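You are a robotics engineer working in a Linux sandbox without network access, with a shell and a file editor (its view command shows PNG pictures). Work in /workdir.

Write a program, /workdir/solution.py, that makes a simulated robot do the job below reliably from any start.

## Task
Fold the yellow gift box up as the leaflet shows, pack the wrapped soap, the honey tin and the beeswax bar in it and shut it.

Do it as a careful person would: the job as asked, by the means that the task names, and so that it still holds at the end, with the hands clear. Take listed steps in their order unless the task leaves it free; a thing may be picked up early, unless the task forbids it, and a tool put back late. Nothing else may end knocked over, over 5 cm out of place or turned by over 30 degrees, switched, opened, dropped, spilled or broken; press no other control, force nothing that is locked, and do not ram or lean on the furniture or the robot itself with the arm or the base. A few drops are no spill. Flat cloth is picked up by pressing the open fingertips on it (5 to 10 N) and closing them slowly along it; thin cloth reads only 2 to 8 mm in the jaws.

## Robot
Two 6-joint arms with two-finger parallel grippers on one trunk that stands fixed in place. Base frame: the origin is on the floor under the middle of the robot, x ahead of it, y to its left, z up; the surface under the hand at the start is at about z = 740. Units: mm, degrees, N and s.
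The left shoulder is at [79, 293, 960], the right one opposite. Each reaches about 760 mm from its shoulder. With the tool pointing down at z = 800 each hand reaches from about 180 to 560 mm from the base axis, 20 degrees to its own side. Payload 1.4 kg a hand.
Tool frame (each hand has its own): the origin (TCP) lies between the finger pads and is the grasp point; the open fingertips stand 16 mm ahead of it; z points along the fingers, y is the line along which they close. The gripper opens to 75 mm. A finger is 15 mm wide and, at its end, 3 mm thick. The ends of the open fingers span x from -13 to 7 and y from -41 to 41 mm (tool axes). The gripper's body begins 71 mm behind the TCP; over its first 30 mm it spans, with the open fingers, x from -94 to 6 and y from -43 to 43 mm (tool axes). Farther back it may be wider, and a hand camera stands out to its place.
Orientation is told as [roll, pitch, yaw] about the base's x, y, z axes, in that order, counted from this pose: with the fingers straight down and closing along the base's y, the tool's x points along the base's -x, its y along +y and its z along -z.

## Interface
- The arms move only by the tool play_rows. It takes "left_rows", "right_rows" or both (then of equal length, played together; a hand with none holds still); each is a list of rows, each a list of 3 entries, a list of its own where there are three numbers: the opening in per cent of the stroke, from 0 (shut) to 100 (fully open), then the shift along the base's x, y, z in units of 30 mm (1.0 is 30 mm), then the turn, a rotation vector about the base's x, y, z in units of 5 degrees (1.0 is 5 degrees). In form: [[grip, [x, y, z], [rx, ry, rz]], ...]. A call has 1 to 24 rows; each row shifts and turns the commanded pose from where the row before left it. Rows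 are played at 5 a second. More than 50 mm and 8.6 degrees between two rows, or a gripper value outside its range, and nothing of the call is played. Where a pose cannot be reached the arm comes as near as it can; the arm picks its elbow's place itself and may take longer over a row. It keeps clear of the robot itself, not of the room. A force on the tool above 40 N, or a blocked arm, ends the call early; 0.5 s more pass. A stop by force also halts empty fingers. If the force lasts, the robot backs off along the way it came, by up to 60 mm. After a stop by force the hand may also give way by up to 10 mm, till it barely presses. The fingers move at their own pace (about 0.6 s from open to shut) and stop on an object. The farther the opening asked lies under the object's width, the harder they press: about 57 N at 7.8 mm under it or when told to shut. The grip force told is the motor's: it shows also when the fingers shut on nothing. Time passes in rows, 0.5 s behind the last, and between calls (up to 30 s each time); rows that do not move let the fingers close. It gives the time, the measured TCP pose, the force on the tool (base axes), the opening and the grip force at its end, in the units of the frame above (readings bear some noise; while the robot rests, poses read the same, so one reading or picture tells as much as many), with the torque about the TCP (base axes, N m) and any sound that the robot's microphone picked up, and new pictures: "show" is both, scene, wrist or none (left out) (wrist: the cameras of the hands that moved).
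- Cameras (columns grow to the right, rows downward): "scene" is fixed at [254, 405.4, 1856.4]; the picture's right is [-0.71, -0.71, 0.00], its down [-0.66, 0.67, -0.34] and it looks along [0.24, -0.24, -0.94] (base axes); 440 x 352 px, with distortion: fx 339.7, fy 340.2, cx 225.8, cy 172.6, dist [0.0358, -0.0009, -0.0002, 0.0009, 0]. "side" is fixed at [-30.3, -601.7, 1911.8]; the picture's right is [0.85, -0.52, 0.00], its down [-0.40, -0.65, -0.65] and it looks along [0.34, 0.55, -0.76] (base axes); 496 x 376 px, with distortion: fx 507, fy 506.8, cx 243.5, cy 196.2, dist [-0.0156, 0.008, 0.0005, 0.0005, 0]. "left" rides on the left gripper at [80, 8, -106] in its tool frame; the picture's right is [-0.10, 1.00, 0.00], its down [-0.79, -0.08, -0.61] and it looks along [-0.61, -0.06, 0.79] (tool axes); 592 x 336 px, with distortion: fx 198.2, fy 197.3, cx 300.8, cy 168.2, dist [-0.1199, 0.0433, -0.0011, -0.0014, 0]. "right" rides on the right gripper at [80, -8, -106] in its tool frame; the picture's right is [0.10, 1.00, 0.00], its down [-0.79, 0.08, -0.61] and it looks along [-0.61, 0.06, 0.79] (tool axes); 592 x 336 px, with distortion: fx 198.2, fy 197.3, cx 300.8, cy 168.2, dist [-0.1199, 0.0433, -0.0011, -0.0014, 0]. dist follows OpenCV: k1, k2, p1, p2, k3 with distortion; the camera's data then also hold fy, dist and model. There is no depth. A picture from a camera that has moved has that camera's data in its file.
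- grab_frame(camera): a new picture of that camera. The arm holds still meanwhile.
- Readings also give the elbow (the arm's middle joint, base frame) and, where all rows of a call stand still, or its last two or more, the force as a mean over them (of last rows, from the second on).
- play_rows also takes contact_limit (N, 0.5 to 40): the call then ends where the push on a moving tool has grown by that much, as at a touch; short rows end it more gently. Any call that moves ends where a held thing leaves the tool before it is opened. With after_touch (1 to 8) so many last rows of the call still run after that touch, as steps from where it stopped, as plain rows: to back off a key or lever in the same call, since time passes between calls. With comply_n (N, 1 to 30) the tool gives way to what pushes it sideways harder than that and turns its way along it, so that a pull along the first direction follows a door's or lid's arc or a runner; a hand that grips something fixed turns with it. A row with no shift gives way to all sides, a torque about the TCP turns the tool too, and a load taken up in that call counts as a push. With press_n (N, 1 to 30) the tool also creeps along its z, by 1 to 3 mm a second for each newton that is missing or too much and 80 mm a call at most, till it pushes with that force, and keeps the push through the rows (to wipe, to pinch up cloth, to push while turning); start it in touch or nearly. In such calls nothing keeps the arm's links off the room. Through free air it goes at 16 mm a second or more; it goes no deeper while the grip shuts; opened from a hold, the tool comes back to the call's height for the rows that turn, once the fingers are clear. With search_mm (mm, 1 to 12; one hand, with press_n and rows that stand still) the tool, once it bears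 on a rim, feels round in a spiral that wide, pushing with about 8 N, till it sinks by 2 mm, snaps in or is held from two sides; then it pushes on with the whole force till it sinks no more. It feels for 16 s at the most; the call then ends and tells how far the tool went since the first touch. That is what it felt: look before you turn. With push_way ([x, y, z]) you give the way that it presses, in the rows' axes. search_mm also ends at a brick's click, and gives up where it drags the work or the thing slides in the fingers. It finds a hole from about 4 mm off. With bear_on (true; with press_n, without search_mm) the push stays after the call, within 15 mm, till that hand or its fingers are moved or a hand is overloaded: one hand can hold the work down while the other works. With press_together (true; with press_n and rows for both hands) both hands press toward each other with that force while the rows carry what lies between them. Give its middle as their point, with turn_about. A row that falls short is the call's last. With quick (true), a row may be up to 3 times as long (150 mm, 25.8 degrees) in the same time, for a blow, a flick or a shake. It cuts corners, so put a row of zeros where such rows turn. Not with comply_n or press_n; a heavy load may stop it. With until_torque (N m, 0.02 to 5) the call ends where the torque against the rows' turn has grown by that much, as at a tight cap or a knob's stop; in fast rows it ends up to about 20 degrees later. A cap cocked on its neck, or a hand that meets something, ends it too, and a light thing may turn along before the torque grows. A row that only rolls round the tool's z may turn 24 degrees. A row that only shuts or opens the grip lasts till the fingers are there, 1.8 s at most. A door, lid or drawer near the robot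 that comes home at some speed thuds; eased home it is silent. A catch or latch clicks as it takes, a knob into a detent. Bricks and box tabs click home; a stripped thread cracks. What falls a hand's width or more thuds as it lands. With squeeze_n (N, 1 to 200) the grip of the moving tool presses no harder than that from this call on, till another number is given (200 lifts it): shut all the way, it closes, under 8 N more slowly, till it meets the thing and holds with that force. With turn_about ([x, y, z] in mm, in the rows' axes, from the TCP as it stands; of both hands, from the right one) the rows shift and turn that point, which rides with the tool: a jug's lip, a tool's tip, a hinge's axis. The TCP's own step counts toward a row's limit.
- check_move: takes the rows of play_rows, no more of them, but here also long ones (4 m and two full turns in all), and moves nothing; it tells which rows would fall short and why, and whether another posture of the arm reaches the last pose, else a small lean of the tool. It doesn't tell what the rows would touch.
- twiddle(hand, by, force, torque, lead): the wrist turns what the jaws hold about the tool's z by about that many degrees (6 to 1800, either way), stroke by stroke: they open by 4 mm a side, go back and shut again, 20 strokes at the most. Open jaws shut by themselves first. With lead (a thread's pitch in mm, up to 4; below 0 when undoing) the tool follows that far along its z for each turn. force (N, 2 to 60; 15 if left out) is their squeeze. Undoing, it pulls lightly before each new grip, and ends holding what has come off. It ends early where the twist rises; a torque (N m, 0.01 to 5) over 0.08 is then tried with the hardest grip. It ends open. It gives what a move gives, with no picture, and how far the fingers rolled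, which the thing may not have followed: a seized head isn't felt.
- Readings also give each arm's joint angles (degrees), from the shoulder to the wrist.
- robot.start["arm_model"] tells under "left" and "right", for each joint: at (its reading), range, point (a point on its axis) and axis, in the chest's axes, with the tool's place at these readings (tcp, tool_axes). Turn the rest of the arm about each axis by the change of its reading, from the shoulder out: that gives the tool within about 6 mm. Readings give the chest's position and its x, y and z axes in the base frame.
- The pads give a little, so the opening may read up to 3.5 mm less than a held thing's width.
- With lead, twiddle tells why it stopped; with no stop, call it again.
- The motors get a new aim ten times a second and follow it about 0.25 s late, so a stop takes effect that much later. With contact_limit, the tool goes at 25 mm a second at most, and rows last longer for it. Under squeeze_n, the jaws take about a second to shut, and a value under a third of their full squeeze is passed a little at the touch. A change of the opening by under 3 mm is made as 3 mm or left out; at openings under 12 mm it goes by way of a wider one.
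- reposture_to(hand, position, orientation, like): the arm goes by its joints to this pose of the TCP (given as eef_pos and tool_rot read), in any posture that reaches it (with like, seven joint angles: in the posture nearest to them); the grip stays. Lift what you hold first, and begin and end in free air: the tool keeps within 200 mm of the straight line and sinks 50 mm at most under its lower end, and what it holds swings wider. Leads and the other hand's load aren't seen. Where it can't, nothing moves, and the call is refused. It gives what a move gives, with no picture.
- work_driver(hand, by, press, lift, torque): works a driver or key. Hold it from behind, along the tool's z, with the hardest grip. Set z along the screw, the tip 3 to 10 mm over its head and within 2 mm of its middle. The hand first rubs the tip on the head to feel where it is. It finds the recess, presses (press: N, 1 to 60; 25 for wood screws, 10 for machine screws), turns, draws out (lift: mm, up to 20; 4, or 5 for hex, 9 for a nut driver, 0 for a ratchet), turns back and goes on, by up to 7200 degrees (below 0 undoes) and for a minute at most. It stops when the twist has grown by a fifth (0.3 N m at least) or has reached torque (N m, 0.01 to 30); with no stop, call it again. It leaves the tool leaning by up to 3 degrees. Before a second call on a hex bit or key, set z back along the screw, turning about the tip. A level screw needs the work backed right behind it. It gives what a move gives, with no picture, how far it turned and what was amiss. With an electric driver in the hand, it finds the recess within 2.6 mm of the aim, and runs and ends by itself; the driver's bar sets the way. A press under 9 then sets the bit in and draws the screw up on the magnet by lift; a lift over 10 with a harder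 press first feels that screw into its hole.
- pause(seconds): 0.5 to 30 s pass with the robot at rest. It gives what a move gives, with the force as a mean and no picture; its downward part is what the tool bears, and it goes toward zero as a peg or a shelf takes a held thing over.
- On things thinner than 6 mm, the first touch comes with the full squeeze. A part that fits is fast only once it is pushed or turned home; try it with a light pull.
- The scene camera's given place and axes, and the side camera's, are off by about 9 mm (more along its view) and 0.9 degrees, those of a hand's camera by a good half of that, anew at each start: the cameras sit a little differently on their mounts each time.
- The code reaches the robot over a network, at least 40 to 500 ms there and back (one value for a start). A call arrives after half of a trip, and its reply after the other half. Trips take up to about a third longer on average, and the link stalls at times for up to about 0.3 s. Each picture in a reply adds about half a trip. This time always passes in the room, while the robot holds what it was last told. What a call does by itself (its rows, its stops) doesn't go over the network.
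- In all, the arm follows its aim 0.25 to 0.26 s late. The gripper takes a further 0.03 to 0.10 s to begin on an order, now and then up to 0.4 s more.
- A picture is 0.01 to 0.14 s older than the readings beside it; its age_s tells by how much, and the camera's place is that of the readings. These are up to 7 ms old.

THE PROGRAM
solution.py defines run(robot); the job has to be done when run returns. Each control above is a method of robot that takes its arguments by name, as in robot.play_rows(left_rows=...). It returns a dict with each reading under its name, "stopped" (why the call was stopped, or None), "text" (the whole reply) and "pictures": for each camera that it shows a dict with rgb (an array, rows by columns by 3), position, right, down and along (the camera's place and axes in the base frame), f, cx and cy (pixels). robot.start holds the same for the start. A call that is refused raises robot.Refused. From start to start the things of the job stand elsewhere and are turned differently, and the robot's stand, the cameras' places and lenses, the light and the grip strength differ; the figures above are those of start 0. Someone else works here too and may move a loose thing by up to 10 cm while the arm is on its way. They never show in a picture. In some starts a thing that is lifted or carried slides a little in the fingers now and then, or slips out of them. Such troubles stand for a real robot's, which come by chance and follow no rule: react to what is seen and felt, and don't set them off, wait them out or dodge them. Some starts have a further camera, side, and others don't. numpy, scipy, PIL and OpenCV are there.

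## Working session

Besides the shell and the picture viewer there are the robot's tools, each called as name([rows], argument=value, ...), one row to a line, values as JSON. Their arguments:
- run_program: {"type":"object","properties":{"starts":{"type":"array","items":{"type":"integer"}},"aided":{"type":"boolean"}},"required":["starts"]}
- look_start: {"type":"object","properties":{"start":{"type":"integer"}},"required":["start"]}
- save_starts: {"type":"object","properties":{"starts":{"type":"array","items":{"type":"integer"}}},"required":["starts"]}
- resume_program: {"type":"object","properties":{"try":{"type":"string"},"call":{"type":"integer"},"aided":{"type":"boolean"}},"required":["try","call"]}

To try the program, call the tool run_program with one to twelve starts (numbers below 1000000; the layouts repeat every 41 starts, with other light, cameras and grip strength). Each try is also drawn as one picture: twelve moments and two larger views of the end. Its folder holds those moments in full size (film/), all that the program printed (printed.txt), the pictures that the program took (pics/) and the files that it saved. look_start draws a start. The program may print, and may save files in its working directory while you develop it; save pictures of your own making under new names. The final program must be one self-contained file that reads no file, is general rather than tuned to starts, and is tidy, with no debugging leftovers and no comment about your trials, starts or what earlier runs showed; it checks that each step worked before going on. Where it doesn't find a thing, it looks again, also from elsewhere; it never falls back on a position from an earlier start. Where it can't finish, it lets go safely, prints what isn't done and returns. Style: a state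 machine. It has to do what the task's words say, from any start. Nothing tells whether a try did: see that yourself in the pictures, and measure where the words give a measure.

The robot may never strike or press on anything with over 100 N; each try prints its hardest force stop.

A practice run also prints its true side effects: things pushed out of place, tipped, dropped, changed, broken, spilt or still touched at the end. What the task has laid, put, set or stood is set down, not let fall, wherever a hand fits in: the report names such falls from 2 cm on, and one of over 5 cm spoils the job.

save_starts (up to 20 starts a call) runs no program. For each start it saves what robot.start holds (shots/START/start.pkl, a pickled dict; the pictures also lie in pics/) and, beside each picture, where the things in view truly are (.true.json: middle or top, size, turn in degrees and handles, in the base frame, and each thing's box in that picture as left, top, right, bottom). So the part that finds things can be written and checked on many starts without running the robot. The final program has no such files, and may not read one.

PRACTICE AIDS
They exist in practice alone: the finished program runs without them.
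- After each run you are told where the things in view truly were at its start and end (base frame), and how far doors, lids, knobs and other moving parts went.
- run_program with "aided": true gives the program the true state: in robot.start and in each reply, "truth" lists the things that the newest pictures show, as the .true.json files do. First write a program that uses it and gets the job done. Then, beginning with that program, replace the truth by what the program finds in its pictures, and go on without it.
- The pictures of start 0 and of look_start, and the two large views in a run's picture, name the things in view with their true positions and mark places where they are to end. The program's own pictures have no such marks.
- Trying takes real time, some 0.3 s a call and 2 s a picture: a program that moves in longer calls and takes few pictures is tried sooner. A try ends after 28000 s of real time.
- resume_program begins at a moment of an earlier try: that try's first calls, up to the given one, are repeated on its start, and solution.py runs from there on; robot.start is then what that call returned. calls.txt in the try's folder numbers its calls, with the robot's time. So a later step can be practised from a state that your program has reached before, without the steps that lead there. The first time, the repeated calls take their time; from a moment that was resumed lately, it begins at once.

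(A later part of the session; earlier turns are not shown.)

```bash
cd /workdir; cat src/e_job.py | sed -n 470,920p
```

```text
        """Of (way, tasks) in the order of liking, the first with ample room here, or the best, or None."""
        best = (-np.inf, None)
        for way, tasks in ways:
            best = max(best, (self.planner.comfort_here(tasks, footing=footing), way), key=lambda pair: pair[0])
            if best[0] > AMPLE:
                break
        return best[1]

    def crease_ways(self, peak):
        return [((side, peak, anchor, y), [Task(side, sided(crease_front, side, {}, peak, anchor, y))])
                for side, y, anchor in itertools.product(HAND, (35, -35), (1, -1))]

    def raise_ways(self, angle):
        ways = []
        for (spot, y), slant, yaw, side in itertools.product(FRONT_PRESSES, slants_for(angle), PUSHING_YAWS, HAND):
            presser, swing = sided(press, -side, {}, *spot), sided(raise_front, side, {"front": angle}, slant, yaw, y)
            ways.append(((side, slant, yaw, y, spot), [Task(-side, presser, swing[0]), Task(side, swing, presser[-1])]))
        return ways

    def promising_tasks(self, programmes, places):
        """Tasks that have room at one of these places, the best first. A programme lists the ways of each step."""
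        cost, choices = norm((places - self.belief.place) * (1, 1, 6)) / 60, []
        for steps in programmes:
            scores = [np.array([self.planner.comfort(places, tasks, [], FLAT_FOOTING, 400) for _, tasks in ways])
                      for ways in steps]
            total = np.min([score.max(0) for score in scores], 0) - cost
            choices += [(total[k], [task for ways, score in zip(steps, scores) for task in ways[score[:, k].argmax()][1]])
                        for k in np.argsort(-total)[:3] if np.isfinite(total[k])]
        return [tasks for _, tasks in sorted(choices, key=lambda choice: -choice[0])]

    def drag_blank(self, programmes):
        """Slides the blank under the fingertips to where one of the programmes has room, if it can unturned."""
        here, folds = self.belief.place, self.belief.folds
        for places in (here + SHIFTS, here + NUDGES):
            places = places[self.planner.box_clearance(folds, places) > 6]
            for tasks in self.promising_tasks(programmes, places) if len(places) else ():
                plans = [plan for side in HAND
                         for plan in self.plan_station(side, "flat", lambda grip: tasks, [folds], places)]
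                if plans:
                    self.drag(*max(plans, key=lambda plan: plan[0])[1:])
                    raise Shifted("the blank has been slid")
        raise Trouble("there is no place with room for the front wall")

    def drag(self, side, option, legs):
        """The card slips under the fingertips, so they go farther than it has to where there is room."""
        here, grip = self.belief.place, sided(grip_flat, side, {}, *option)[-1]
        farther = ([leg + share * (leg - here) for leg in legs] for share in (0.3, 0.15) if legs)
        self.bring(side, "flat", option,
                   next((way for way in farther if self.planner.carry_room(side, grip, [here, *way])), legs))
        self.let_go(side)
        self.belief.locate(self.rig.view("scene"), 32, 60)
        self.look([side], ["front"])

    def crease_front(self):
        programmes = [(self.crease_ways(peak), self.raise_ways(rest_after(peak))) for peak in CREASE_PEAKS]
        way = self.first_with_room([way for creases, raises in programmes if self.first_with_room(raises)
                                    for way in creases], FLAT_FOOTING)
        if not way:
            return self.drag_blank(programmes)
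        side, *way = way
        force = 16 + 4 * min(self.tries[State.CREASE_FRONT, None], 3)
        path = self.begin(side, crease_front, *way, force)
        self.follow(side, path.stage("start"))
        for move in path.stage("ease"):
            if self.rig.gap(side) > 69:     # the table's friction keeps the outer fingertip from the edge
                self.follow(side, [move])
        self.follow(side, path.stage("roll"))
        self.expect(1, front=rest_after(way[0]))
        self.creased = True
        self.follow(side, path.stage("leave"))
        self.engaged.discard(side)

    def raise_front(self):
        ways = self.raise_ways(self.belief.folds["front"])
        way = self.first_with_room(pair for pair in ways if pair[0] != self.last_way) or self.first_with_room(ways)
        if not way:
            return self.drag_blank([[ways]])
        self.last_way = way
        side, *way, spot = way
        self.go_to(side, sided(raise_front, side, self.belief.folds, *way), self.belief.place)
        self.hold(-side, "press", press, *spot)
        path = self.begin(side, raise_front, *way)
        self.follow(side, path.stage("start"))
        self.follow(-side, [self.held(-side).then(force=vec(-3, 0, -16))])
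        self.follow(side, path.stage("over"))
        self.let_go(-side)
        for name in ("left front ear", "right front ear"):
            self.belief.reset(name, -10, 4)
        self.pushes += 1
        self.end(side, front=88)

    def take_tipped(self, side, operation, tilts):
        """The other hand tips the blank; this one takes a flap of it, and both lower it again."""
        path = self.begin(side, operation)
        grip = self.held(-side).then(force=0 * Z, stride=12)
        tips = Path(tilted(grip if side == LEFT else grip.mirrored(), tilt) for tilt in tilts).on(side)
        self.follow(-side, [grip, tips[0]])
        self.follow(side, path.stage("start"))
        self.rig.follow({side: path.stage("lower"), -side: tips[1:]}, self.belief.place)
        return path.stage("bend")

    def tipped_tasks(self, holder, grip, operation, tilts):
        path = sided(operation, -holder, self.belief.folds)
        tipped = Path([tilted(grip if holder == RIGHT else grip.mirrored(), tilts[0])]).on(-holder)[0]
        return path, [Task(-holder, path.stage("start", "lower"), tipped)]

    def raise_back(self):
        def tasks(holder, grip):
            path, tipping = self.tipped_tasks(holder, grip, raise_back, BACK_TILTS)
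            presser = sided(press, holder, {}, *BACK_PRESS)
            return tipping + [Task(holder, presser), Task(-holder, path.stage("bend"), presser[-1])]

        holder = self.station([LEFT, RIGHT], "front", tasks, [{"back": 40}, {"back": 60}])
        swing = self.take_tipped(-holder, raise_back, BACK_TILTS)
        self.holds[-holder] = "wing"
        self.expect(3, back=14, **{SIDE[-holder] + "wing": 20})
        self.hold(holder, "press", press, *BACK_PRESS)
        self.follow(-holder, swing)
        self.holds[-holder] = None
        self.expect(4, lid=-8, **{SIDE[-holder] + "wing": 3})
        self.belief.reset("back", 64, 6)
        self.let_go(holder)
        self.end(-holder, back=64)

    def side_station(self, side):
        """The other hand brings the box to where this one can do the ears and the flap of its side."""
        def tasks(holder, grip):
            path, tipping = self.tipped_tasks(holder, grip, crease_flap, FLAP_TILTS)
            ears = [sided(fold_ear, side, self.belief.folds, wall) for wall in self.open_ears(side)]
            return tipping + [Task(side, part, grip) for part in (path.stage("bend"), *ears)]

        self.station([-side], "front", tasks)

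    def fold_ears(self, side):
        self.side_station(side)
        self.bear_down(-side, 8)
        for wall in self.open_ears(side):
            name, path = f"{SIDE[side]}{wall} ear", self.begin(side, fold_ear, wall)
            self.flat_ears.discard(name)
            self.follow(side, path)
            self.end(side, *["back"] * (wall == "back"), **{name: 75})

    def crease_flap(self, side):
        self.side_station(side)
        bend = self.take_tipped(side, crease_flap, FLAP_TILTS)
        self.bear_down(-side, 6)
        self.follow(side, bend)
        self.expect(2, **{SIDE[side] + "top": 1, SIDE[side] + "inner": 1})
        self.end(side, **{SIDE[side] + "outer": 30})

    def roll_wall(self, side):
        folds, first = self.belief.folds, not self.latched
        rolls = {s: sided(roll_wall, s, folds) for s in HAND}
        if first:
            ear = sided(hold_back_ear, -side, folds)
            tasks = [Task(-side, ear), Task(side, rolls[side], ear[-1]), Task(-side, rolls[-side], rolls[side][-1])]
            if self.holds[side] != "front" or self.planner.comfort_here(tasks) < 6:
                self.station([side], "front", lambda holder, grip: [Task(-side, ear.stage("start"), grip), *tasks])
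            ear = self.hold(-side, "ear", hold_back_ear)
            self.expect(2, back=68, **{SIDE[-side] + "back ear": UPRIGHT})
        else:
            self.station([-side], "wall", lambda holder, grip: [Task(side, rolls[side], grip)])
            self.bear_down(-side, 6)
        path = self.begin(side, roll_wall)
        self.follow(side, path.stage("start"))
        if first:
            self.follow(-side, ear.stage("upright"))
        self.rolled.add(side)
        self.expect(8, **{SIDE[side] + name: angle for name, angle in CURLED.items()})
        if not self.latch(side, path):
            self.follow(side, sided(leave_wall, side, folds))
            self.engaged.discard(side)
            raise Trouble("the tab did not click")
        self.latched.add(side)
        self.expect(1, front=UPRIGHT, back=UPRIGHT, **{SIDE[side] + name: angle for name, angle in LATCHED.items()})
        self.follow(side, path.stage("hold"))
        self.holds[side] = "wall" if first else "latch"
        self.belief.loosen("lid", 4)
        self.let_go(-side)

    def latch(self, side, path):
        """Rolls the wall in and works on it until its tab is heard to click into the floor."""
        clicks = self.rig.clicks
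        self.follow(side, path.stage("roll"))
        for height in CLAMP_HEIGHTS:
            path = sided(roll_wall, side, self.belief.folds, height)
            for stage in ("clamp", "stroke", "harder"):
                self.follow(side, path.stage(stage))
                if self.rig.clicks > clicks:
                    return True
                if self.rig.gap(side) > 12:     # the tab has jammed on its way to the slot
                    break
        return False

    def facing(self, spot):
        """A frame at this spot whose x points away from the right shoulder."""
        return vec(*spot[:2], atan2(*(spot[:2] - shoulder_of(RIGHT)[:2])[::-1]))

    def look_down_on(self, spot):
        """A picture of a spot on the table, taken by the right hand from as near as it gets."""
        frame = self.facing(spot)
        paths = [Path.start((-back, 0, height), leaning(0, lean), STROKE) for back, height, lean in
                 ((-20, 110, 15), (20, 110, 30), (-60, 150, -10), (70, 125, 38), (150, 140, 40), (30, 220, 25))]
        card = placed(self.belief.place, np.vstack(panel_points(self.belief.folds, "cloud")))

        def room(path):
            spheres = self.planner.spheres(RIGHT, path[0], frame)
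            return min(self.planner.leeway(RIGHT, path[0], frame), apart(spheres, (card, np.zeros(len(card)))) - 15,
                       self.planner.clearance(*spheres) - 15, 6)

        self.go_to(RIGHT, max(paths, key=room), frame)
        return self.rig.view("right")

    def find_good(self, good):
        """Looks for a good until it has been seen twice at one spot, if possible from close by."""
        missed = None
        for lookout in [None, *LOOKOUTS]:
            for _ in range(3):
                if good in self.spots:
                    view, missed = self.look_down_on(self.spots[good]), self.forget(good)
                    if good in self.note_goods([view], [good]) and norm((self.spots[good] - missed)[:2]) < 40:
                        return True
            if lookout is None:
                self.park()
            views = [self.look_down_on(vec(*lookout))] if lookout else []
            found = self.note_goods(views + [self.rig.view(name) for name in self.rig.fixed_cameras])
            if good in found and missed is not None and good.shift(found[good], missed) < 10:
                return True
        return False

    def support_at(self, place):
        if self.board is None:
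            return BOARD_SIZE[2]
        on_board = (np.abs((vec(*place[:2], 0) - vec(*self.board[:2], 0)) @ rot(self.board[2] * Z)) < BOARD_SIZE / 2)
        return BOARD_SIZE[2] * on_board.all()

    def room_for(self, side, move, frames, good):
        """How clear a hand on a good stays of the box and of the other things."""
        card = placed(self.belief.place, np.vstack(panel_points(self.belief.folds, "cloud")))
        centres, radii = self.planner.spheres(side, move, frames)
        radii = radii - 13 * (radii < 20)       # the fingers are much flatter than their spheres
        return np.minimum(apart((centres, radii), (card, np.full(len(card), 8))),
                          self.planner.clearance(centres, radii, skip=("board", good)))

    def best_pick(self, good, place, sides, grasps, skews):
        """Hand, frame and grasp of the most comfortable grip on a good, or None."""
        turns = [(turn, 0) for turn in range(0, 360, 15)] if good.round else itertools.product((0, 180), skews)
        turns, skews = np.array(list(turns)).T
        frames, best = place + np.outer(turns + skews, Z), (2, None)
        for side, (lean, offset) in itertools.product(sides, grasps):
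            if good.round and offset:
                continue
            path = pick_good(good, self.support_at(place), (lean, offset))
            liking = 16 - np.abs(skews) / 4 + offset / 6 - abs(lean) / 20 - 2 * (side == LEFT)
            score = np.min([liking, self.room_for(side, path[2], frames, good),
                            *(self.planner.leeway(side, move, frames) for move in path)], 0)
            if score.max() > best[0]:
                best = score.max(), (side, frames[score.argmax()], (lean, offset))
        return best[1]

    def places_clear_of_goods(self):
        """The places at which the box leaves the right hand room to take the goods."""
        card, (axes, origins) = cKDTree(np.vstack(panel_points(self.belief.folds, "cloud"))), table_frame(PLACES)
        free = np.ones(len(PLACES), bool)
        for good, spot in self.spots.items():
            pick = self.best_pick(good, spot, [RIGHT], [PACKING_GRASP], (0,))
            if pick:
                centres, radii = self.planner.spheres(RIGHT, pick_good(good, 0, PACKING_GRASP)[2], pick[1])
                distances = card.query((centres - origins[:, None]) @ axes, distance_upper_bound=70)[0]
                free &= (distances - radii).min(-1) > 15
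        return PLACES[free]

    def pack(self, good):
        tasks = [Task(RIGHT, set_good(g, vec(*g.berth), PACKING_GRASP, PACK_HEIGHT)) for g in GOODS]
        if self.planner.comfort_here(tasks) < 6:
            self.station(sorted(HAND, key=lambda side: not self.holds[side]), "wall", lambda holder, grip: tasks,
                         liked=[self.places_clear_of_goods()])
        for side in HAND:
            self.let_go(side)
        if not self.find_good(good):
            if self.seen_inside(good):
                return self.packed.add(good)
            raise Trouble(f"the {good.name} is not to be seen")
        direct = self.best_pick(good, self.spots[good], [RIGHT], [PACKING_GRASP], (-10, 0, 10))
        if not direct:
            return self.fetch(good)
        self.pick(good, *direct)
        self.put(RIGHT, set_good(good, vec(*good.berth), PACKING_GRASP, PACK_HEIGHT), None)
        self.packed.add(good)

    def fetch(self, good):
        """Brings a good that is hard to reach to where the right hand can take it well."""
        most = 35 if good is WAX else 20
        pick = self.best_pick(good, self.spots[good], HAND, FETCHING_GRASPS, np.arange(-most, most + 1, 5))
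        if pick:
            self.pick(good, *pick)
            self.shuttle(good, *pick)
        else:
            self.pull(good)
        raise Shifted(f"the {good.name} has been brought nearer")

    def pick(self, good, side, frame, grasp):
        support = self.support_at(frame)
        path = pick_good(good, support, grasp)
        self.go_to(side, path, frame)
        spot = self.spots[good]
        if good.shift(self.note_goods([self.rig.view(HAND[side])], [good]).get(good, spot), spot) > 11:
            raise Shifted(f"the {good.name} has been moved")
        self.forget(good)
        self.engaged.add(side)
        self.follow(side, path, frame)
        self.load = side, set_good(good, support * Z, grasp, 85), frame
        self.engaged.discard(side)

    def put(self, side, path, place):
        """Sets the carried good down along a path in the frame at this place, or in the box."""
        self.go_to(side, path, self.belief.place if place is None else place)
        if place is None:
            self.look([side])
        self.engaged.add(side)
        self.follow(side, path.stage("start"), place)
        self.load = None
        self.follow(side, path.stage("leave"), place)
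        self.engaged.discard(side)

    def shuttle(self, good, side, frame, grasp):
        """Sets the carried good down on a free spot of the board or of the table."""
        middle = frame if self.board is None else self.board
        spots = [*placed(middle, np.outer(range(-100, 101, 25), Y))[:, :2],
                 *itertools.product(range(340, 541, 50), range(-440, -39, 50))]
        places = np.array([(*spot, yaw) for spot in spots for yaw in range(-90, 91, 30)])
        card = cKDTree(np.vstack(self.belief.rims()))

        def comfort(place):
            support = self.support_at(place)
            body = np.vstack([block(place, good.length + 10, good.width + wider, 20) for wider in (50, -good.width)])
            free = min(self.planner.clearance(body, skip=("board",) * bool(support)), card.query(body)[0].min() - 30)
            if free < 0 or body[:, 0].min() < self.planner.table_edge + 20:
                return -np.inf
            moves = [(side, move) for move in set_good(good, support * Z, grasp, 85)[:3:2]]
            moves += [(RIGHT, move) for move in pick_good(good, support, PACKING_GRASP)[:3:2]]
            room = min(18, *(self.planner.leeway(s, move, place) for s, move in moves))
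            if room > 3:
                room = min(room, *(self.room_for(s, move, place, good) for s, move in moves[1::2]))
            return room - norm(place - frame) / 100

        place = max(places, key=comfort)
        if comfort(place) < 0:
            raise Trouble(f"there is no free spot for the {good.name}")
        self.put(side, set_good(good, self.support_at(place) * Z, grasp, 85), place)
        self.note_spot(good, place)

    def pull(self, good):
        """Draws a good that no grasp reaches nearer, as far as its way is free."""
        place, frame = self.spots[good], self.facing(self.spots[good])
        way = rot(frame[2] * Z) @ X
        free = [distance for distance in range(10, 91, 10) if self.planner.clearance(
            block(place - distance * way, good.length, good.width, 20), skip=("board", good)) > 0]
        distance = max([d for k, d in enumerate(free) if d == 10 * k + 10] + [20])
        paths = [pull_good(good, self.support_at(place), lean, spin, distance)
                 for lean, spin in ((45, 0), (55, 90), (62, 90), (68, 90))]
        path = max(paths, key=lambda path: min(5, *(self.planner.leeway(RIGHT, move, frame) for move in path)))
        self.go_to(RIGHT, path, frame)
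        self.engaged.add(RIGHT)
        self.follow(RIGHT, path, frame)
        self.engaged.discard(RIGHT)
        self.note_spot(good, place - distance * way)

    def seen_inside(self, good):
        path = set_good(good, vec(0, 0, CARD), PACKING_GRASP, PACK_HEIGHT + 30)
        self.go_to(RIGHT, [path[0].then(gap=STROKE)], self.belief.place)
        views = [self.rig.view(name) for name in (*self.rig.fixed_cameras, "right")]
        return any(norm(place[:2] - self.belief.place[:2]) < 70 for view in views for height in (CARD, 20)
                   for _, place in spot_good(good, view, self.belief.camera(view), TABLE + height))

    def lid_station(self, holders, operations):
        """A holder brings the box to where the other hand can do the first of these, or all of them."""
        folds = self.belief.folds
        later = {**folds, "tuck": max(folds["tuck"], 78), "lid": -15}
        for count in range(len(operations), 0, -1):
            def tasks(holder, grip):
                return [Task(-holder, sided(operation, -holder, later if k else folds), grip)
                        for k, operation in enumerate(operations[:count])]
            try:
                holder = self.station(holders, "wall", tasks, [{"lid": -50}] * (crease_tuck in operations))
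            except Trouble:
                if count == 1 or self.engaged - {side for side in HAND if self.holds[side]}:
                    raise
            else:
                self.bear_down(holder, 6)
                return -holder

    def crease_tuck(self):
        side = self.lid_station([LEFT], [crease_tuck, fold_wing])
        self.follow(side, self.begin(side, crease_tuck))
        self.end(side, lid=-16, tuck=80)

    def fold_wing(self, side):
        last = self.belief.folds[SIDE[-side] + "wing"] >= 82
        self.lid_station([-side], [fold_wing, shut_lid] if last else [fold_wing])
        self.follow(side, self.begin(side, fold_wing))
        self.belief.loosen("lid", 4)
        self.end(side, **{SIDE[side] + "wing": 95})

    def shut_lid(self):
        side = self.lid_station(sorted(HAND, key=lambda side: not self.holds[side]), [shut_lid])
        path = self.begin(side, shut_lid)
        self.follow(side, path.stage("start"))
        self.holds[-side] = None
        way_out = release(self.held(-side), 100)
        self.follow(-side, way_out.to(way_out[-1].point + vec(0, -side * 70, 40)))
        self.engaged.discard(-side)
        for move in path.stage("shut"):
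            try:
                self.follow(side, [move])
            except Slipped:     # the front wall takes the tuck off the finger
                self.follow(side, [move])
        self.expect(2, tuck=92, **{SIDE[s] + "wing": 92 for s in HAND})
        self.belief.loosen("place", (8, 8, 4))
        self.end(side, lid=90)

    def press_lid(self):
        def room(way):
            path = sided(press_lid, way[0], self.belief.folds, *way[1:])
            return min(AMPLE, *(self.planner.leeway(way[0], move, self.belief.place) for move in path),
                       *(self.planner.clearance(*self.planner.spheres(way[0], move, self.belief.place))
                         for move in path))

        side, *way = max(((side, heading, lean) for lean in (20, 35, 50) for heading in (0, -45, 45, -90)
                          for side in HAND), key=room)
        self.follow(side, self.begin(side, press_lid, *way))
        self.end(side, lid=90)

    def finish(self):
        self.park()
        self.look(check=["lid"])
        self.finished = self.belief.folds["lid"] >= 86


def run(robot):
    Job(robot).run()
```

```bash
cd /workdir; cat src/c_motion.py
```

```text
# ------------------------------------------------------------------------------------- motion

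FULL_SQUEEZE = 200
FLIP = vec(1, -1, 1)


@dataclass(frozen=True, eq=False)
class Move:
    """A goal for a hand: its `tip` at `point`, with these axes, pushing with `force`."""
    point: np.ndarray
    axes: np.ndarray
    gap: float
    force: np.ndarray
    tip: np.ndarray
    squeeze: float = FULL_SQUEEZE
    stride: float = 22      # mm a row
    stage: str = "start"    # the part of its path that the move belongs to
    trim: float = None      # the hand is corrected if it ends farther off than this
    relax: bool = False     # corrections made under load are dropped
    dwell: float = 0
    expect: tuple = None    # the range in which the opening has to end
    within: float = None    # how near the tip has to come

    def then(self, point=None, axes=None, **changes):
        once = dict(trim=None, relax=False, dwell=0, expect=None, within=None)
        return replace(self, point=self.point if point is None else np.asarray(point, float),
                       axes=self.axes if axes is None else axes, **{**once, **changes})

    def moved(self, axes, shift):
        return replace(self, point=axes @ self.point + shift, axes=axes @ self.axes, force=axes @ self.force)

    def turned(self, vector, centre):
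        turn = rot(vector)
        return self.then(turn @ (self.point - centre) + centre, turn @ self.axes)

    def mirrored(self):
        return replace(self, point=self.point * FLIP, axes=self.axes * np.outer(FLIP, FLIP),
                       force=self.force * FLIP, tip=self.tip * FLIP)


class Path(list):
    """Moves in a row; each takes from the one before what it does not change."""

    @classmethod
    def start(cls, point, axes, gap, tip=TIP):
        return cls([Move(np.asarray(point, float), axes, gap, 0 * Z, tip)])

    def to(self, point=None, axes=None, **changes):
        self.append(self[-1].then(point, axes, **changes))
        return self

    def back(self, distance):
        return self.to(self[-1].point - distance * self[-1].axes[:, 2])

    def stage(self, *names):
        return Path(move for move in self if move.stage in names)

    def on(self, side):
        """A path that was written for the left hand, for the hand of this side."""
        return self if side == LEFT else Path(move.mirrored() for move in self)


def joints_at(belief, side, move, places):
    """The joint angles of a move at one or many places of its frame, with the force's share."""
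    axes, origin = table_frame(places)
    point, tool = axes @ move.point + origin, axes @ move.axes
    q = belief.joints_for(side, point - tool @ move.tip, tool)
    if move.force.any():
        arm = Posture(side, q)
        give = np.degrees(arm.torques(point, axes @ move.force) / STIFFNESS)
        q = q + give * np.minimum(1, belief.most_give / norm(Posture(side, q + give).tcp - arm.tcp))[..., None]
    return q


ON_TABLE = vec(0, 0, 0)


class Arm:
    """What an arm has been told. Its goal is kept in the frame ON_TABLE."""

    def __init__(self, side, readings):
        self.side, self.name = side, HAND[side]
        self.gap, self.squeeze = min(readings[self.name + "_finger_gap"], STROKE), FULL_SQUEEZE
        self.goal = None
        self.restart(read_joints(readings, side))

    def restart(self, q):
        self.aim, self.sent, self.lead, self.trim = q, q, np.zeros(6), np.zeros(6)

    def command(self, aim):
        """The joint angles to send for an aim: friction is led by as much as it holds back."""
        self.lead = np.clip(self.lead + (aim - self.aim) / 0.2, -1, 1)
        self.aim = aim
        return np.clip(aim + FRICTION * self.lead, LOWEST + 0.1, HIGHEST - 0.1)

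    def shifts(self, postures):
        """Shift and turn of the tool from each posture to the next, from the last one sent."""
        tool = Posture(self.side, np.vstack([self.sent, postures]))
        turns = [rotvec(b @ a.T) for a, b in zip(tool.axes, tool.axes[1:])]
        return np.diff(tool.tcp, axis=0), np.array(turns)


class Rig:
    """Moves the arms. Forces are made by aiming beyond the contact as far as the joints yield."""

    def __init__(self, robot, belief):
        self.robot, self.belief, self.readings = robot, belief, robot.start
        self.arms = {side: Arm(side, robot.start) for side in HAND}
        self.fixed_cameras = [name for name in ("scene", "side") if name in robot.start["pictures"]]
        self.clicks = 0

    def call(self, control, **arguments):
        try:
            reply = getattr(self.robot, control)(**arguments)
        except self.robot.Refused as refusal:
            raise Trouble(f"{control} was refused: {refusal}") from None
        self.readings = {**self.readings, **reply}
        self.clicks += any("heard" in line and "click" in line for line in reply["text"].splitlines())
        return reply

    def view(self, name):
        return View(name, self.call("grab_frame", camera=name)["pictures"][name], self.readings)

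    def gap(self, side):
        return self.readings[HAND[side] + "_finger_gap"]

    def joints(self, side):
        return read_joints(self.readings, side)

    def measured(self, side, tip=TIP):
        """Where a hand really is, as a move in the frame ON_TABLE."""
        arm = self.belief.true_posture(side, self.joints(side))
        return Move(arm.tcp + arm.axes @ tip - TABLE * Z, arm.axes, self.arms[side].gap, 0 * Z, tip,
                    self.arms[side].squeeze)

    def goal(self, side, place):
        """A hand's present goal in the frame at this place."""
        axes, origin = table_frame(place)
        return self.arms[side].goal.then(stride=22).moved(axes.T, axes.T @ (TABLE * Z - origin))

    def play(self, tracks, **options):
        """Plays each hand's (joint angles, opening) pairs, split where one row would be too long."""
        arms = [self.arms[side] for side in tracks]
        postures = [np.array([arm.command(q) for q, _ in tracks[arm.side]]) for arm in arms]
        lengths = [np.maximum(norm(shifts) / 47, norm(turns) / 8.2)
                   for shifts, turns in (arm.shifts(qs) for arm, qs in zip(arms, postures))]
        parts = np.floor(np.max(lengths, 0)).astype(int) + 1
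        rows, sent = {}, {}
        for arm, qs in zip(arms, postures):
            before = np.vstack([arm.sent, qs[:-1]])
            sent[arm] = np.vstack([np.linspace(a, b, n + 1)[1:] for a, b, n in zip(before, qs, parts)])
            gaps = np.repeat([gap for _, gap in tracks[arm.side]], parts)
            rows[arm] = [[float(np.clip(100 * gap / STROKE, 0, 100)), (shift / 30).round(5).tolist(),
                          (turn / 5).round(5).tolist()] for gap, shift, turn in zip(gaps, *arm.shifts(sent[arm]))]
        for first in range(0, parts.sum(), 24):
            reply = self.call("play_rows", **{arm.name + "_rows": rows[arm][first:first + 24] for arm in arms},
                              **options)
            for arm in arms:
                arm.sent, arm.gap = sent[arm][:first + 24][-1], rows[arm][:first + 24][-1][0] * STROKE / 100
            if reply["stopped"]:
                self.cut_short(self.arms.values(), reply["stopped"])
            if "out of reach" in reply["text"]:
                self.cut_short(arms, "out of reach")

    def cut_short(self, arms, reason):
        """The robot has dropped what it was told for these arms, and keeps them where they are."""
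        for arm in arms:
            arm.restart(self.joints(arm.side))
            arm.goal = self.measured(arm.side)
        if "blocked" in reason:
            self.belief.most_give = max(self.belief.most_give - 9, 65)
        raise (Slipped if "held thing left" in reason else Trouble)(f"a move was cut short: {reason}")

    def between(self, arm, move, count):
        """The joint angles on a straight way from an arm's goal to the next."""
        old, track = arm.goal, []
        for share in np.arange(1, count + 1) / count:
            mixed = {key: getattr(old, key) * (1 - share) + getattr(move, key) * share
                     for key in ("point", "force", "tip")}
            q = joints_at(self.belief, arm.side, replace(move, axes=blend(old.axes, move.axes, share), **mixed),
                          ON_TABLE)
            if leeway(arm.side, q) < -3:
                raise Trouble(f"the {arm.name} hand cannot reach that far")
            track.append((q + arm.trim * (1 - share * move.relax), move.gap))
        arm.goal, arm.trim = move, arm.trim * (not move.relax)
        return track

    def correct(self, arm):
        """Aims again for what the arm has fallen short of its goal."""
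        for _ in range(1 if arm.goal.trim > 2 else 2):
            if norm(self.measured(arm.side, arm.goal.tip).point - arm.goal.point) < arm.goal.trim:
                return
            wanted = joints_at(self.belief, arm.side, arm.goal.then(force=0 * Z), ON_TABLE)
            arm.trim = arm.trim + np.clip(0.8 * (wanted - self.joints(arm.side)), -5, 5)
            self.play({arm.side: self.between(arm, replace(arm.goal, relax=False), 1)})

    def follow(self, paths, place):
        """Takes one hand, or both in step, along paths that are given in the frame at this place."""
        axes, origin = table_frame(place)
        arms = [self.arms[side] for side in paths]
        tracks, options = {side: [] for side in paths}, {}

        def flush():
            if tracks[arms[0].side]:
                self.play(tracks, **options)
            for track in (*tracks.values(), options):
                track.clear()

        def rest(count):
            for track in tracks.values():
                track += track[-1:] * count

        for moves in zip(*paths.values()):
            moves = [move.moved(axes, origin - TABLE * Z) for move in moves]
            first, move = arms[0], moves[0]
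            if len(arms) == 1 and move.squeeze != first.squeeze:
                flush()
                options["squeeze_n"] = first.squeeze = move.squeeze
            if move.gap != first.goal.gap:
                rest(1)
            count = max(rows_between(arm.goal, goal) for arm, goal in zip(arms, moves))
            for arm, goal in zip(arms, moves):
                tracks[arm.side] += self.between(arm, goal, count)
            if move.trim:
                flush()
                self.correct(first)
            if move.dwell > 1 or (move.dwell and move.trim):
                flush()
                self.call("pause", seconds=max(move.dwell, 0.5))
            else:
                rest(round(5 * move.dwell))
            if move.expect or move.within:
                flush()
                self.verify(first)
        flush()

    def verify(self, arm):
        goal, gap = arm.goal, self.gap(arm.side)
        if goal.expect and not goal.expect[0] <= gap <= goal.expect[1]:
            raise Trouble(f"the {arm.name} fingers are {gap:.1f} mm apart, not {goal.expect[0]} to {goal.expect[1]}")
        miss = norm(self.measured(arm.side, goal.tip).point - goal.point)
        if goal.within and miss > goal.within:
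            raise Trouble(f"the {arm.name} hand has stopped {miss:.0f} mm short")

    def swing(self, side, route, gap):
        """Moves an arm by its joints through the postures of a route in free air."""
        arm, track = self.arms[side], []
        for a, b in zip([arm.aim, *route], route):
            shifts, turns = arm.shifts(np.linspace(a, b, 9))
            count = math.ceil(8 * max(norm(shifts[1:]).max() / 42, norm(turns[1:]).max() / 7.5, 0.01))
            track += list(np.linspace(a, b, count + 1)[1:])
        track.insert(-1, 0.7 * track[-1] + 0.3 * [arm.aim, *track][-2])
        arm.trim = np.zeros(6)
        self.play({side: [(q, arm.gap if k < 0.4 * (len(track) - 1) else gap) for k, q in enumerate(track)]})
        tool = self.belief.true_posture(side, route[-1])
        arm.goal = Move(tool.tcp + tool.axes @ TIP - TABLE * Z, tool.axes, gap, 0 * Z, TIP, arm.squeeze)

    def resync(self, side):
        """In free air: makes the robot's commanded pose the one that the arm is at."""
        name, q = HAND[side], self.joints(side)
        self.call("reposture_to", hand=name, position=list(self.readings[name + "_eef_pos"]),
                  orientation=list(self.readings[name + "_tool_rot"]))
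        self.arms[side].restart(q)
        self.arms[side].goal = self.measured(side)


def rows_between(old, new):
    shift = max(norm(new.point - old.point), norm(new.point - new.axes @ new.tip - old.point + old.axes @ old.tip))
    turn = norm(rotvec(new.axes @ old.axes.T))
    return max(1, math.ceil(max(shift, 3.5 * turn) / new.stride - 0.05), math.ceil(norm(new.force - old.force) / 4))


# ----------------------------------------------------------------------------------- planning

@dataclass
class Task:
    """A path for one hand, and the move at which the other hand stays meanwhile."""
    side: int
    path: list
    partner: Move = None


def grid(step, *spans):
    """Places within these spans of x, y and yaw, so many millimetres and half as many degrees apart."""
    ranges = [np.arange(low, high + 1, step / share) for (low, high), share in zip(spans, (1, 1, 2))]
    return np.array(list(itertools.product(*ranges)))


PLACES, FINE_PLACES = (grid(step, (260, 560), (-40, 400), (-60, 60)) for step in (20, 10))
SHIFTS, NUDGES = (grid(10, (-40, 120), (-100, 100), (-turn, turn)) for turn in (0, 30))
FOOTING = np.array([(x, y, 0) for x in (-55, 55) for y in (-150, 150)], float)
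FLAT_FOOTING = np.vstack([FOOTING, [(-135, -50, 0), (-135, 50, 0)]])


def apart(first, second):
    """The least distance between two sets of spheres."""
    (a, ra), (b, rb) = first, second
    squares = dot(a, a)[..., None] + dot(b, b)[..., None, :] - 2 * a @ np.swapaxes(b, -1, -2)
    return (np.sqrt(np.maximum(squares, 0)) - ra[:, None] - rb).min((-2, -1))


class Planner:
    """Finds places for the box at which the arms can work, and free ways for the arms."""

    def __init__(self, belief):
        self.belief, self.solids, self.table_edge = belief, {}, 0.0
        self.random = np.random.default_rng(0)

    def set_solid(self, name, corners):
        self.solids[name] = np.unique(ConvexHull(corners).equations.round(4), axis=0)

    def clearance(self, points, radii=0.0, skip=()):
        """The least distance of spheres from the things that stand on the table."""
        least = np.full(points.shape[:-2], 200.0)
        for name, planes in self.solids.items():
            if name not in skip:
                least = np.minimum(least, ((points @ planes[:, :3].T + planes[:, 3]).max(-1) - radii).min(-1))
        return least

    def spheres(self, side, move, places):
        axes, origin = table_frame(places)
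        tool = axes @ move.axes
        return Posture(side, inverse(side, axes @ move.point + origin - tool @ move.tip, tool)).spheres(move.gap)

    def leeway(self, side, move, places):
        moves = (move, move.then(force=0 * Z))[:1 + (norm(move.force) > 4)]
        return np.min([leeway(side, joints_at(self.belief, side, move, places)) for move in moves], 0)

    def box_clearance(self, folds, places):
        return self.clearance(placed(places, np.vstack(panel_points(folds, "rim"))[::2]))

    def comfort(self, places, tasks, shapes, footing, keep=80, cost=0.0):
        """For each place, how much room the tasks have there less the cost; -inf without room."""
        score = np.where(placed(places, footing)[..., 0].min(-1) >= self.table_edge, 12.0, -np.inf)
        poses = [(task.side, move) for task in tasks for move in task.path]
        poses += [(-task.side, task.partner) for task in tasks if task.partner]
        alive = np.flatnonzero(score > 0)
        for side, move in poses[::5] + poses:
            score[alive] = np.minimum(score[alive], self.leeway(side, move, places[alive]))
            alive = alive[score[alive] > 1]
        room = np.min([self.box_clearance(folds, places[alive]) for folds in shapes] + [36 + 0 * alive], 0)
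        best = np.argsort(-np.where(room > 6, (score - cost)[alive] + room / 4, -np.inf))[:keep]
        alive, room = alive[best], room[best]
        for task in tasks:
            partner = task.partner and self.spheres(-task.side, task.partner, places[alive])
            if partner:
                room = np.minimum(room, self.clearance(*partner))
            for move in task.path:
                spheres = self.spheres(task.side, move, places[alive])
                room = np.minimum(room, self.clearance(*spheres))
                if partner:
                    room = np.minimum(room, apart(spheres, partner) - 6)
        result = np.full(len(places), -np.inf)
        result[alive] = np.where(room > 6, score[alive] + room / 4, -np.inf)
        return result - cost

    def comfort_here(self, tasks, shapes=(), footing=FOOTING):
        return self.comfort(self.belief.place[None], tasks, shapes, footing)[0]

    def carry_room(self, side, grip, legs):
        """Whether a hand can slide the box from place to place without touching anything."""
        way = np.vstack([np.linspace(a, b, 8) for a, b in zip(legs, legs[1:])])
        room = np.minimum(self.box_clearance(self.belief.folds, way), self.clearance(*self.spheres(side, grip, way)))
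        return self.leeway(side, grip, way).min() > -1 and room.min() > min(room[0] - 3, 6)

    def station(self, side, grip, tasks, shapes, places, flat):
        """(score, places on the way): the best place for the tasks that this grip can slide the box to."""
        here = self.belief.place
        places, footing = np.vstack([here, places]), FLAT_FOOTING if flat else FOOTING
        cost = norm((places - here) * (1, 1, 3 + 3 * flat)) / 60 + 3 * (np.arange(len(places)) > 0)
        scores = self.comfort(places, [Task(side, [grip]), *tasks], shapes, footing, cost=cost)
        for index in np.argsort(-scores)[:min(12, np.isfinite(scores).sum())]:
            goal = places[index]
            if index == 0:
                return scores[0], []
            shifts = [(0, 0, 0)] + [(x, y, 0) for x in (-60, 0, 60) for y in (-60, 0, 60)]
            for shift, turned in itertools.product(shifts, (0.5, 0, 1)):
                via = here + (goal - here) * (0.5, 0.5, turned) + shift
                on_table = placed(via, FOOTING)[:, 0].min() >= self.table_edge - 20
                if on_table and self.carry_room(side, grip, [here, via, goal]):
                    return scores[index], [via, goal]
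        return -np.inf, None

    def route(self, side, start, goal, gap, other, load=0.0):
        """Postures that lead an arm from start to goal, clear of the box and of everything else."""
        card = cKDTree(placed(self.belief.place, np.vstack(panel_points(self.belief.folds, "cloud"))))

        def shortfall(routes):
            legs = np.linspace(routes[:, :-1], routes[:, 1:], 9, axis=2).reshape(len(routes), -1, 6)
            arm = self.belief.true_posture(side, legs)
            centres, radii = arm.spheres(gap)
            hand = centres[..., 8:, :]
            room = np.min([(card.query(hand, distance_upper_bound=80)[0] - radii[8:]).min(-1),
                           (centres[..., 2] - radii).min(-1) - TABLE, self.clearance(centres, radii),
                           apart((centres, radii), other) - 20, 4 * leeway(side, legs) + 20], 0)
            if load:
                room = np.min([room, card.query(arm.tcp)[0] - load, self.clearance(arm.tcp[..., None, :], load),
                               arm.tcp[..., 2] - load - TABLE], 0)
            # Near its ends a route cannot have more room than the ends themselves.
            ends = [room[:, [k]] - 4 + 0.25 * norm(arm.tcp - arm.tcp[:, [k]]) for k in (0, -1)]
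            return (np.minimum(np.minimum(*ends), 24) - room).max(1)

        def length(routes):
            return np.abs(np.diff(routes, axis=1)).max(2).sum(1)

        if shortfall(np.array([[start, goal]]))[0] <= 0:
            return [goal]
        heights = (40, 100, 180)
        routes = [[start, lifted(start + a * (goal - start), up), lifted(goal + b * (start - goal), down), goal]
                  for up, down in itertools.product(heights, heights) for a, b in ((0, 0), (0.3, 0.3))]
        routes = np.array(routes)
        for attempt in range(6):
            missing = shortfall(routes)
            order = np.argsort(length(routes) + 40 * np.maximum(missing, 0))
            if missing[order[0]] <= 2 * attempt:
                return list(routes[order[0], 1:])
            parents = routes[np.resize(order[:5], 50)]
            parents[5:, 1:3] += self.random.normal(0, (10, 10, 14, 16, 16, 25), (45, 2, 6))
            routes = np.clip(parents, LOWEST, HIGHEST)
        raise Trouble(f"there is no free way for the {HAND[side]} arm")
```

```bash
cd /workdir; sed -n 1,200p src/a_geom.py; cat d18.py; ls runs | tail -30
```

```text
"""Folds the yellow gift box up, packs the soap, the wax and the tin in it and shuts it.

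The program is a state machine (class Job, at the end). One hand holds the card while the other
makes a fold; after each fold the cameras measure the box, and the next state follows from that.

Units are mm, degrees, N and s. The box's frame lies on the table under the middle of its floor,
with x toward the lid and y to the left.
"""
import collections
import enum
import functools
import itertools
import math
from dataclasses import dataclass, replace

import cv2
import numpy as np
from scipy.linalg import block_diag
from scipy.spatial import ConvexHull, cKDTree

X, Y, Z = np.eye(3)
LEFT, RIGHT = 1, -1
HAND = {LEFT: "left", RIGHT: "right"}
TABLE = 740.0


class Trouble(Exception):
    """A step did not go as planned; the hands have to let go and the box has to be looked at."""


class Slipped(Trouble):
    """What a hand held has left its fingers."""


class Shifted(Exception):
    """A thing is no longer where the step was planned for."""


# ---------------------------------------------------------------------------------- rotations

DOWN = np.diag([-1.0, 1.0, -1.0])


def vec(*values):
    return np.array(values, float)


def norm(v):
    return np.linalg.norm(v, axis=-1)


def dot(a, b):
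    return (a * b).sum(-1)


def cos(degrees):
    return np.cos(np.radians(degrees))


def sin(degrees):
    return np.sin(np.radians(degrees))


def atan2(y, x):
    return np.degrees(np.arctan2(y, x))


def rot(vector):
    return cv2.Rodrigues(np.radians(np.asarray(vector, float)))[0]


def rotvec(axes):
    return np.degrees(cv2.Rodrigues(np.ascontiguousarray(axes))[0].ravel())


def blend(first, second, share):
    return rot(rotvec(second @ first.T) * np.clip(share, 0, 1)) @ first


def from_rpy(rpy):
    return rot(rpy[2] * Z) @ rot(rpy[1] * Y) @ rot(rpy[0] * X) @ DOWN


def leaning(heading, angle, yaw=0):
    """Tool axes, turned by yaw and then leaned so that the fingers point toward the heading."""
    return rot(angle * vec(sin(heading), -cos(heading), 0)) @ rot(yaw * Z) @ DOWN


def slanted(along_x, along_y, yaw):
    """Tool axes with the fingers slanted by these angles toward x and toward y."""
    x, y = np.tan(np.radians([along_x, along_y]))
    return leaning(atan2(y, x), atan2(math.hypot(x, y), 1), yaw)


def table_frame(place):
    """Axes and origin of one or many places (x, y, yaw) on the table."""
    x, y, yaw = np.moveaxis(np.asarray(place, float), -1, 0)
    c, s, zero = cos(yaw), sin(yaw), 0 * yaw
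    axes = np.stack([c, -s, zero, s, c, zero, zero, zero, zero + 1], -1)
    return axes.reshape(*yaw.shape, 3, 3), np.stack([x, y, zero + TABLE], -1)


def placed(place, points):
    """Points of a frame that stands at one or many places, in the base frame."""
    axes, origin = table_frame(place)
    return points @ np.swapaxes(axes, -1, -2) + origin[..., None, :]


def block(place, length, width, height):
    """The corners of a block that stands at a place."""
    return placed(place, np.array(list(itertools.product((-length / 2, length / 2), (-width / 2, width / 2),
                                                         (0, height)))))


# ----------------------------------------------------------------------------------- the arms
# The joints are azimuth, shoulder, elbow, wrist pitch, wrist roll and spin. All functions here
# take any number of postures at once.

UPPER_ARM, FOREARM, WRIST, ELBOW_BEND = 264.0, 252.2, 73.8, 13.76
WRIST_TO_TCP = vec(44, 0, 166.5)
LOWEST, HIGHEST = vec(-140, -88, 25, -88, -88, -118), vec(140, 118, 175, 88, 88, 118)
STIFFNESS = vec(80, 80, 80, 12, 10, 10)
FRICTION = vec(0.14, 0.34, 0.19, 0.19, 0.19, 0.19)
LINK_MASS = vec(1.47, 0.98, 0.47, 0.4, 0.7)
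TIP = vec(0, 0, 16)
EYE, SIGHT = vec(80, 0, -106), vec(-0.42, 0, 0.907)     # a hand's camera, and where it sees past the fingers
STROKE = 75.0

# Spheres round the hand: x, y, z, radius, and how far each moves in y with the opening.
HAND_SPHERES = np.array(
    [(-44, 0, z, 32, 0) for z in (-190, -160, -130, -105)]
    + [(x, y, -82, 27, 0) for x in (-76, -44, -12) for y in (-25, 25)]
    + [(x, 0, -117, 12, 0) for x in (0, 26, 52)] + [(80, y, -115, 22, 0) for y in (-14, 14)]
    + [(x, s * y, z, r, s / 2) for s in (-1, 1)
       for x, y, z, r in ((0, 2, 8, 9), (-6, 4, -12, 13), (-14, 9, -36, 19), (-12, 10, -60, 17),
                          (-46, 10, -60, 17), (-78, 10, -64, 17))], float)

# The robot keeps these spheres round the hand, and two round the wrist, off its deck and arm mounts.
GUARDS, GUARD_RADII = np.array([(-20, 0, -25), (-44, 0, -65), (82, 0, -118)], float), vec(77, 95, 45, 57, 57)


def shoulder_of(side):
    return vec(60, 300 * side, 960)


class Posture:
    """Where an arm's joints, their axes and its tool lie at the joint angles q."""

    def __init__(self, side, q):
        azimuth, shoulder, elbow, pitch, roll, spin = np.moveaxis(np.asarray(q)[..., None], -2, 0)
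        out, across = cos(azimuth) * X + sin(azimuth) * Y, cos(azimuth) * Y - sin(azimuth) * X

        def raised(angle):
            return sin(angle) * out + cos(angle) * Z

        link, roll_axis = raised(shoulder + elbow + pitch), raised(shoulder + elbow + pitch - 90)
        fingers = cos(roll) * link + sin(roll) * across
        sideways = cos(roll) * across - sin(roll) * link
        base = shoulder_of(side) + 0 * out
        upper = base + 20 * out
        middle = upper + UPPER_ARM * raised(shoulder)
        lower = middle + FOREARM * raised(shoulder + elbow - ELBOW_BEND)
        wrist = lower + WRIST * link
        self.points = np.stack([base, upper, middle, lower, wrist, wrist], -2)
        self.hinges = np.stack([Z + 0 * out, across, across, across, roll_axis, -fingers], -2)
        self.axes = np.stack([-cos(spin) * roll_axis - sin(spin) * sideways,
                              cos(spin) * sideways - sin(spin) * roll_axis, fingers], -1)
        self.tcp = wrist + self.axes @ WRIST_TO_TCP

    def torques(self, point, force):
        """Joint torques (N m) of a force that acts at a point."""
        lever = point[..., None, :] - self.points
        return dot(np.cross(lever, force[..., None, :]), self.hinges) / 1000

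    def weight_torques(self):
        p = np.moveaxis(self.points, -2, 0)
        centres = ((p[1] + p[2]) / 2, (p[2] + p[3]) / 2, 0.4 * p[3] + 0.6 * p[4], p[4],
                   p[4] + 70 * self.axes[..., 2])
        return sum(self.torques(centre, -9.81 * mass * Z) * (np.arange(6) <= link + 1)
                   for link, (centre, mass) in enumerate(zip(centres, LINK_MASS)))

    def spheres(self, gap):
        """Centres and radii of spheres that cover the arm and its hand."""
        p = np.moveaxis(self.points, -2, 0)
        motor = p[4] + 65 * self.hinges[..., 4, :]
        links = [(a + share * (b - a), radius)
                 for a, b, radius, count in ((p[1], p[2], 45, 4), (p[2], p[3], 40, 6),
                                             (p[3], p[4], 38, 2), (p[4], motor, 35, 2))
                 for share in np.arange(1, count + 1) / count]
        hand = HAND_SPHERES[:, :3] + np.asarray(gap)[..., None, None] * HAND_SPHERES[:, 4:] * Y
        hand = hand @ np.swapaxes(self.axes, -1, -2) + self.tcp[..., None, :]
        centres = np.concatenate([np.stack([c for c, _ in links], -2), hand], -2)
        return centres, np.r_[[r for _, r in links], HAND_SPHERES[:, 3]]


def elbow_angles(out, up):
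    """Shoulder and elbow angles that put the forearm's end so far out and up."""
    span = np.minimum(np.hypot(out, up), UPPER_ARM + FOREARM)
    corner = (UPPER_ARM ** 2 + span ** 2 - FOREARM ** 2) / (2 * UPPER_ARM * span)
    shoulder = atan2(out, up) - np.degrees(np.arccos(np.clip(corner, -1, 1)))
from rec import *
for d in sorted(glob.glob('runs/%s_start*'%sys.argv[1])):
    R=Run(d[5:]);log=open(d+'/log.txt').read().splitlines()
    for l in log:
        if 'begin' in l and 'raise_front' in l:
            n0=int(l.split()[0]);h=l.split()[3];side=1 if h=='left' else -1
            ks=[n for n in range(n0,min(n0+14,len(R.recs))) if R.recs[n][2].get('seconds',0)>5]
            if not ks: continue
            n=ks[0];B=R.belief(n);ax,o=table_frame(B.place);s=''
            c=R.commands(n-1,side)[-1]
            for k in(n-1,n):
                rd=R.readings(k);A=B.true_posture(side,read_joints(rd,side));tip=(A.tcp+A.axes@TIP-o)@ax;pl,F=R.truth(k);sh=(vec(*(pl-R.truth(n0)[0])[:2],0)@ax)[0]
                s+=' | F%.1f e%.0f r%.0f a%.0f f%s slid%.0f'%(F['front'],F['left front ear'],np.hypot(tip[0]+WALL_X-sh,tip[2]-1.5),atan2(tip[2]-1.5,-tip[0]-WALL_X+sh),(vec(*rd[h+'_wrist_force'])@ax).round().astype(int),sh)
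            print(d[14:],l.split('raise_front')[1],s,'err %.0f'%norm(c[0]-rd[h+'_eef_pos']),'rest',[R.truth(n+k)[1]['front'] for k in(1,4)])
060_start25
060_start26
060_start29
060_start30
060_start39
060_start7
061_start1
061_start12
061_start13
061_start16
061_start26
061_start28
061_start29
061_start30
061_start37
061_start38
061_start5
061_start7
062_start45
062_start47
062_start50
062_start51
062_start55
062_start56
062_start58
062_start59
062_start60
062_start61
062_start63
062_start64
```

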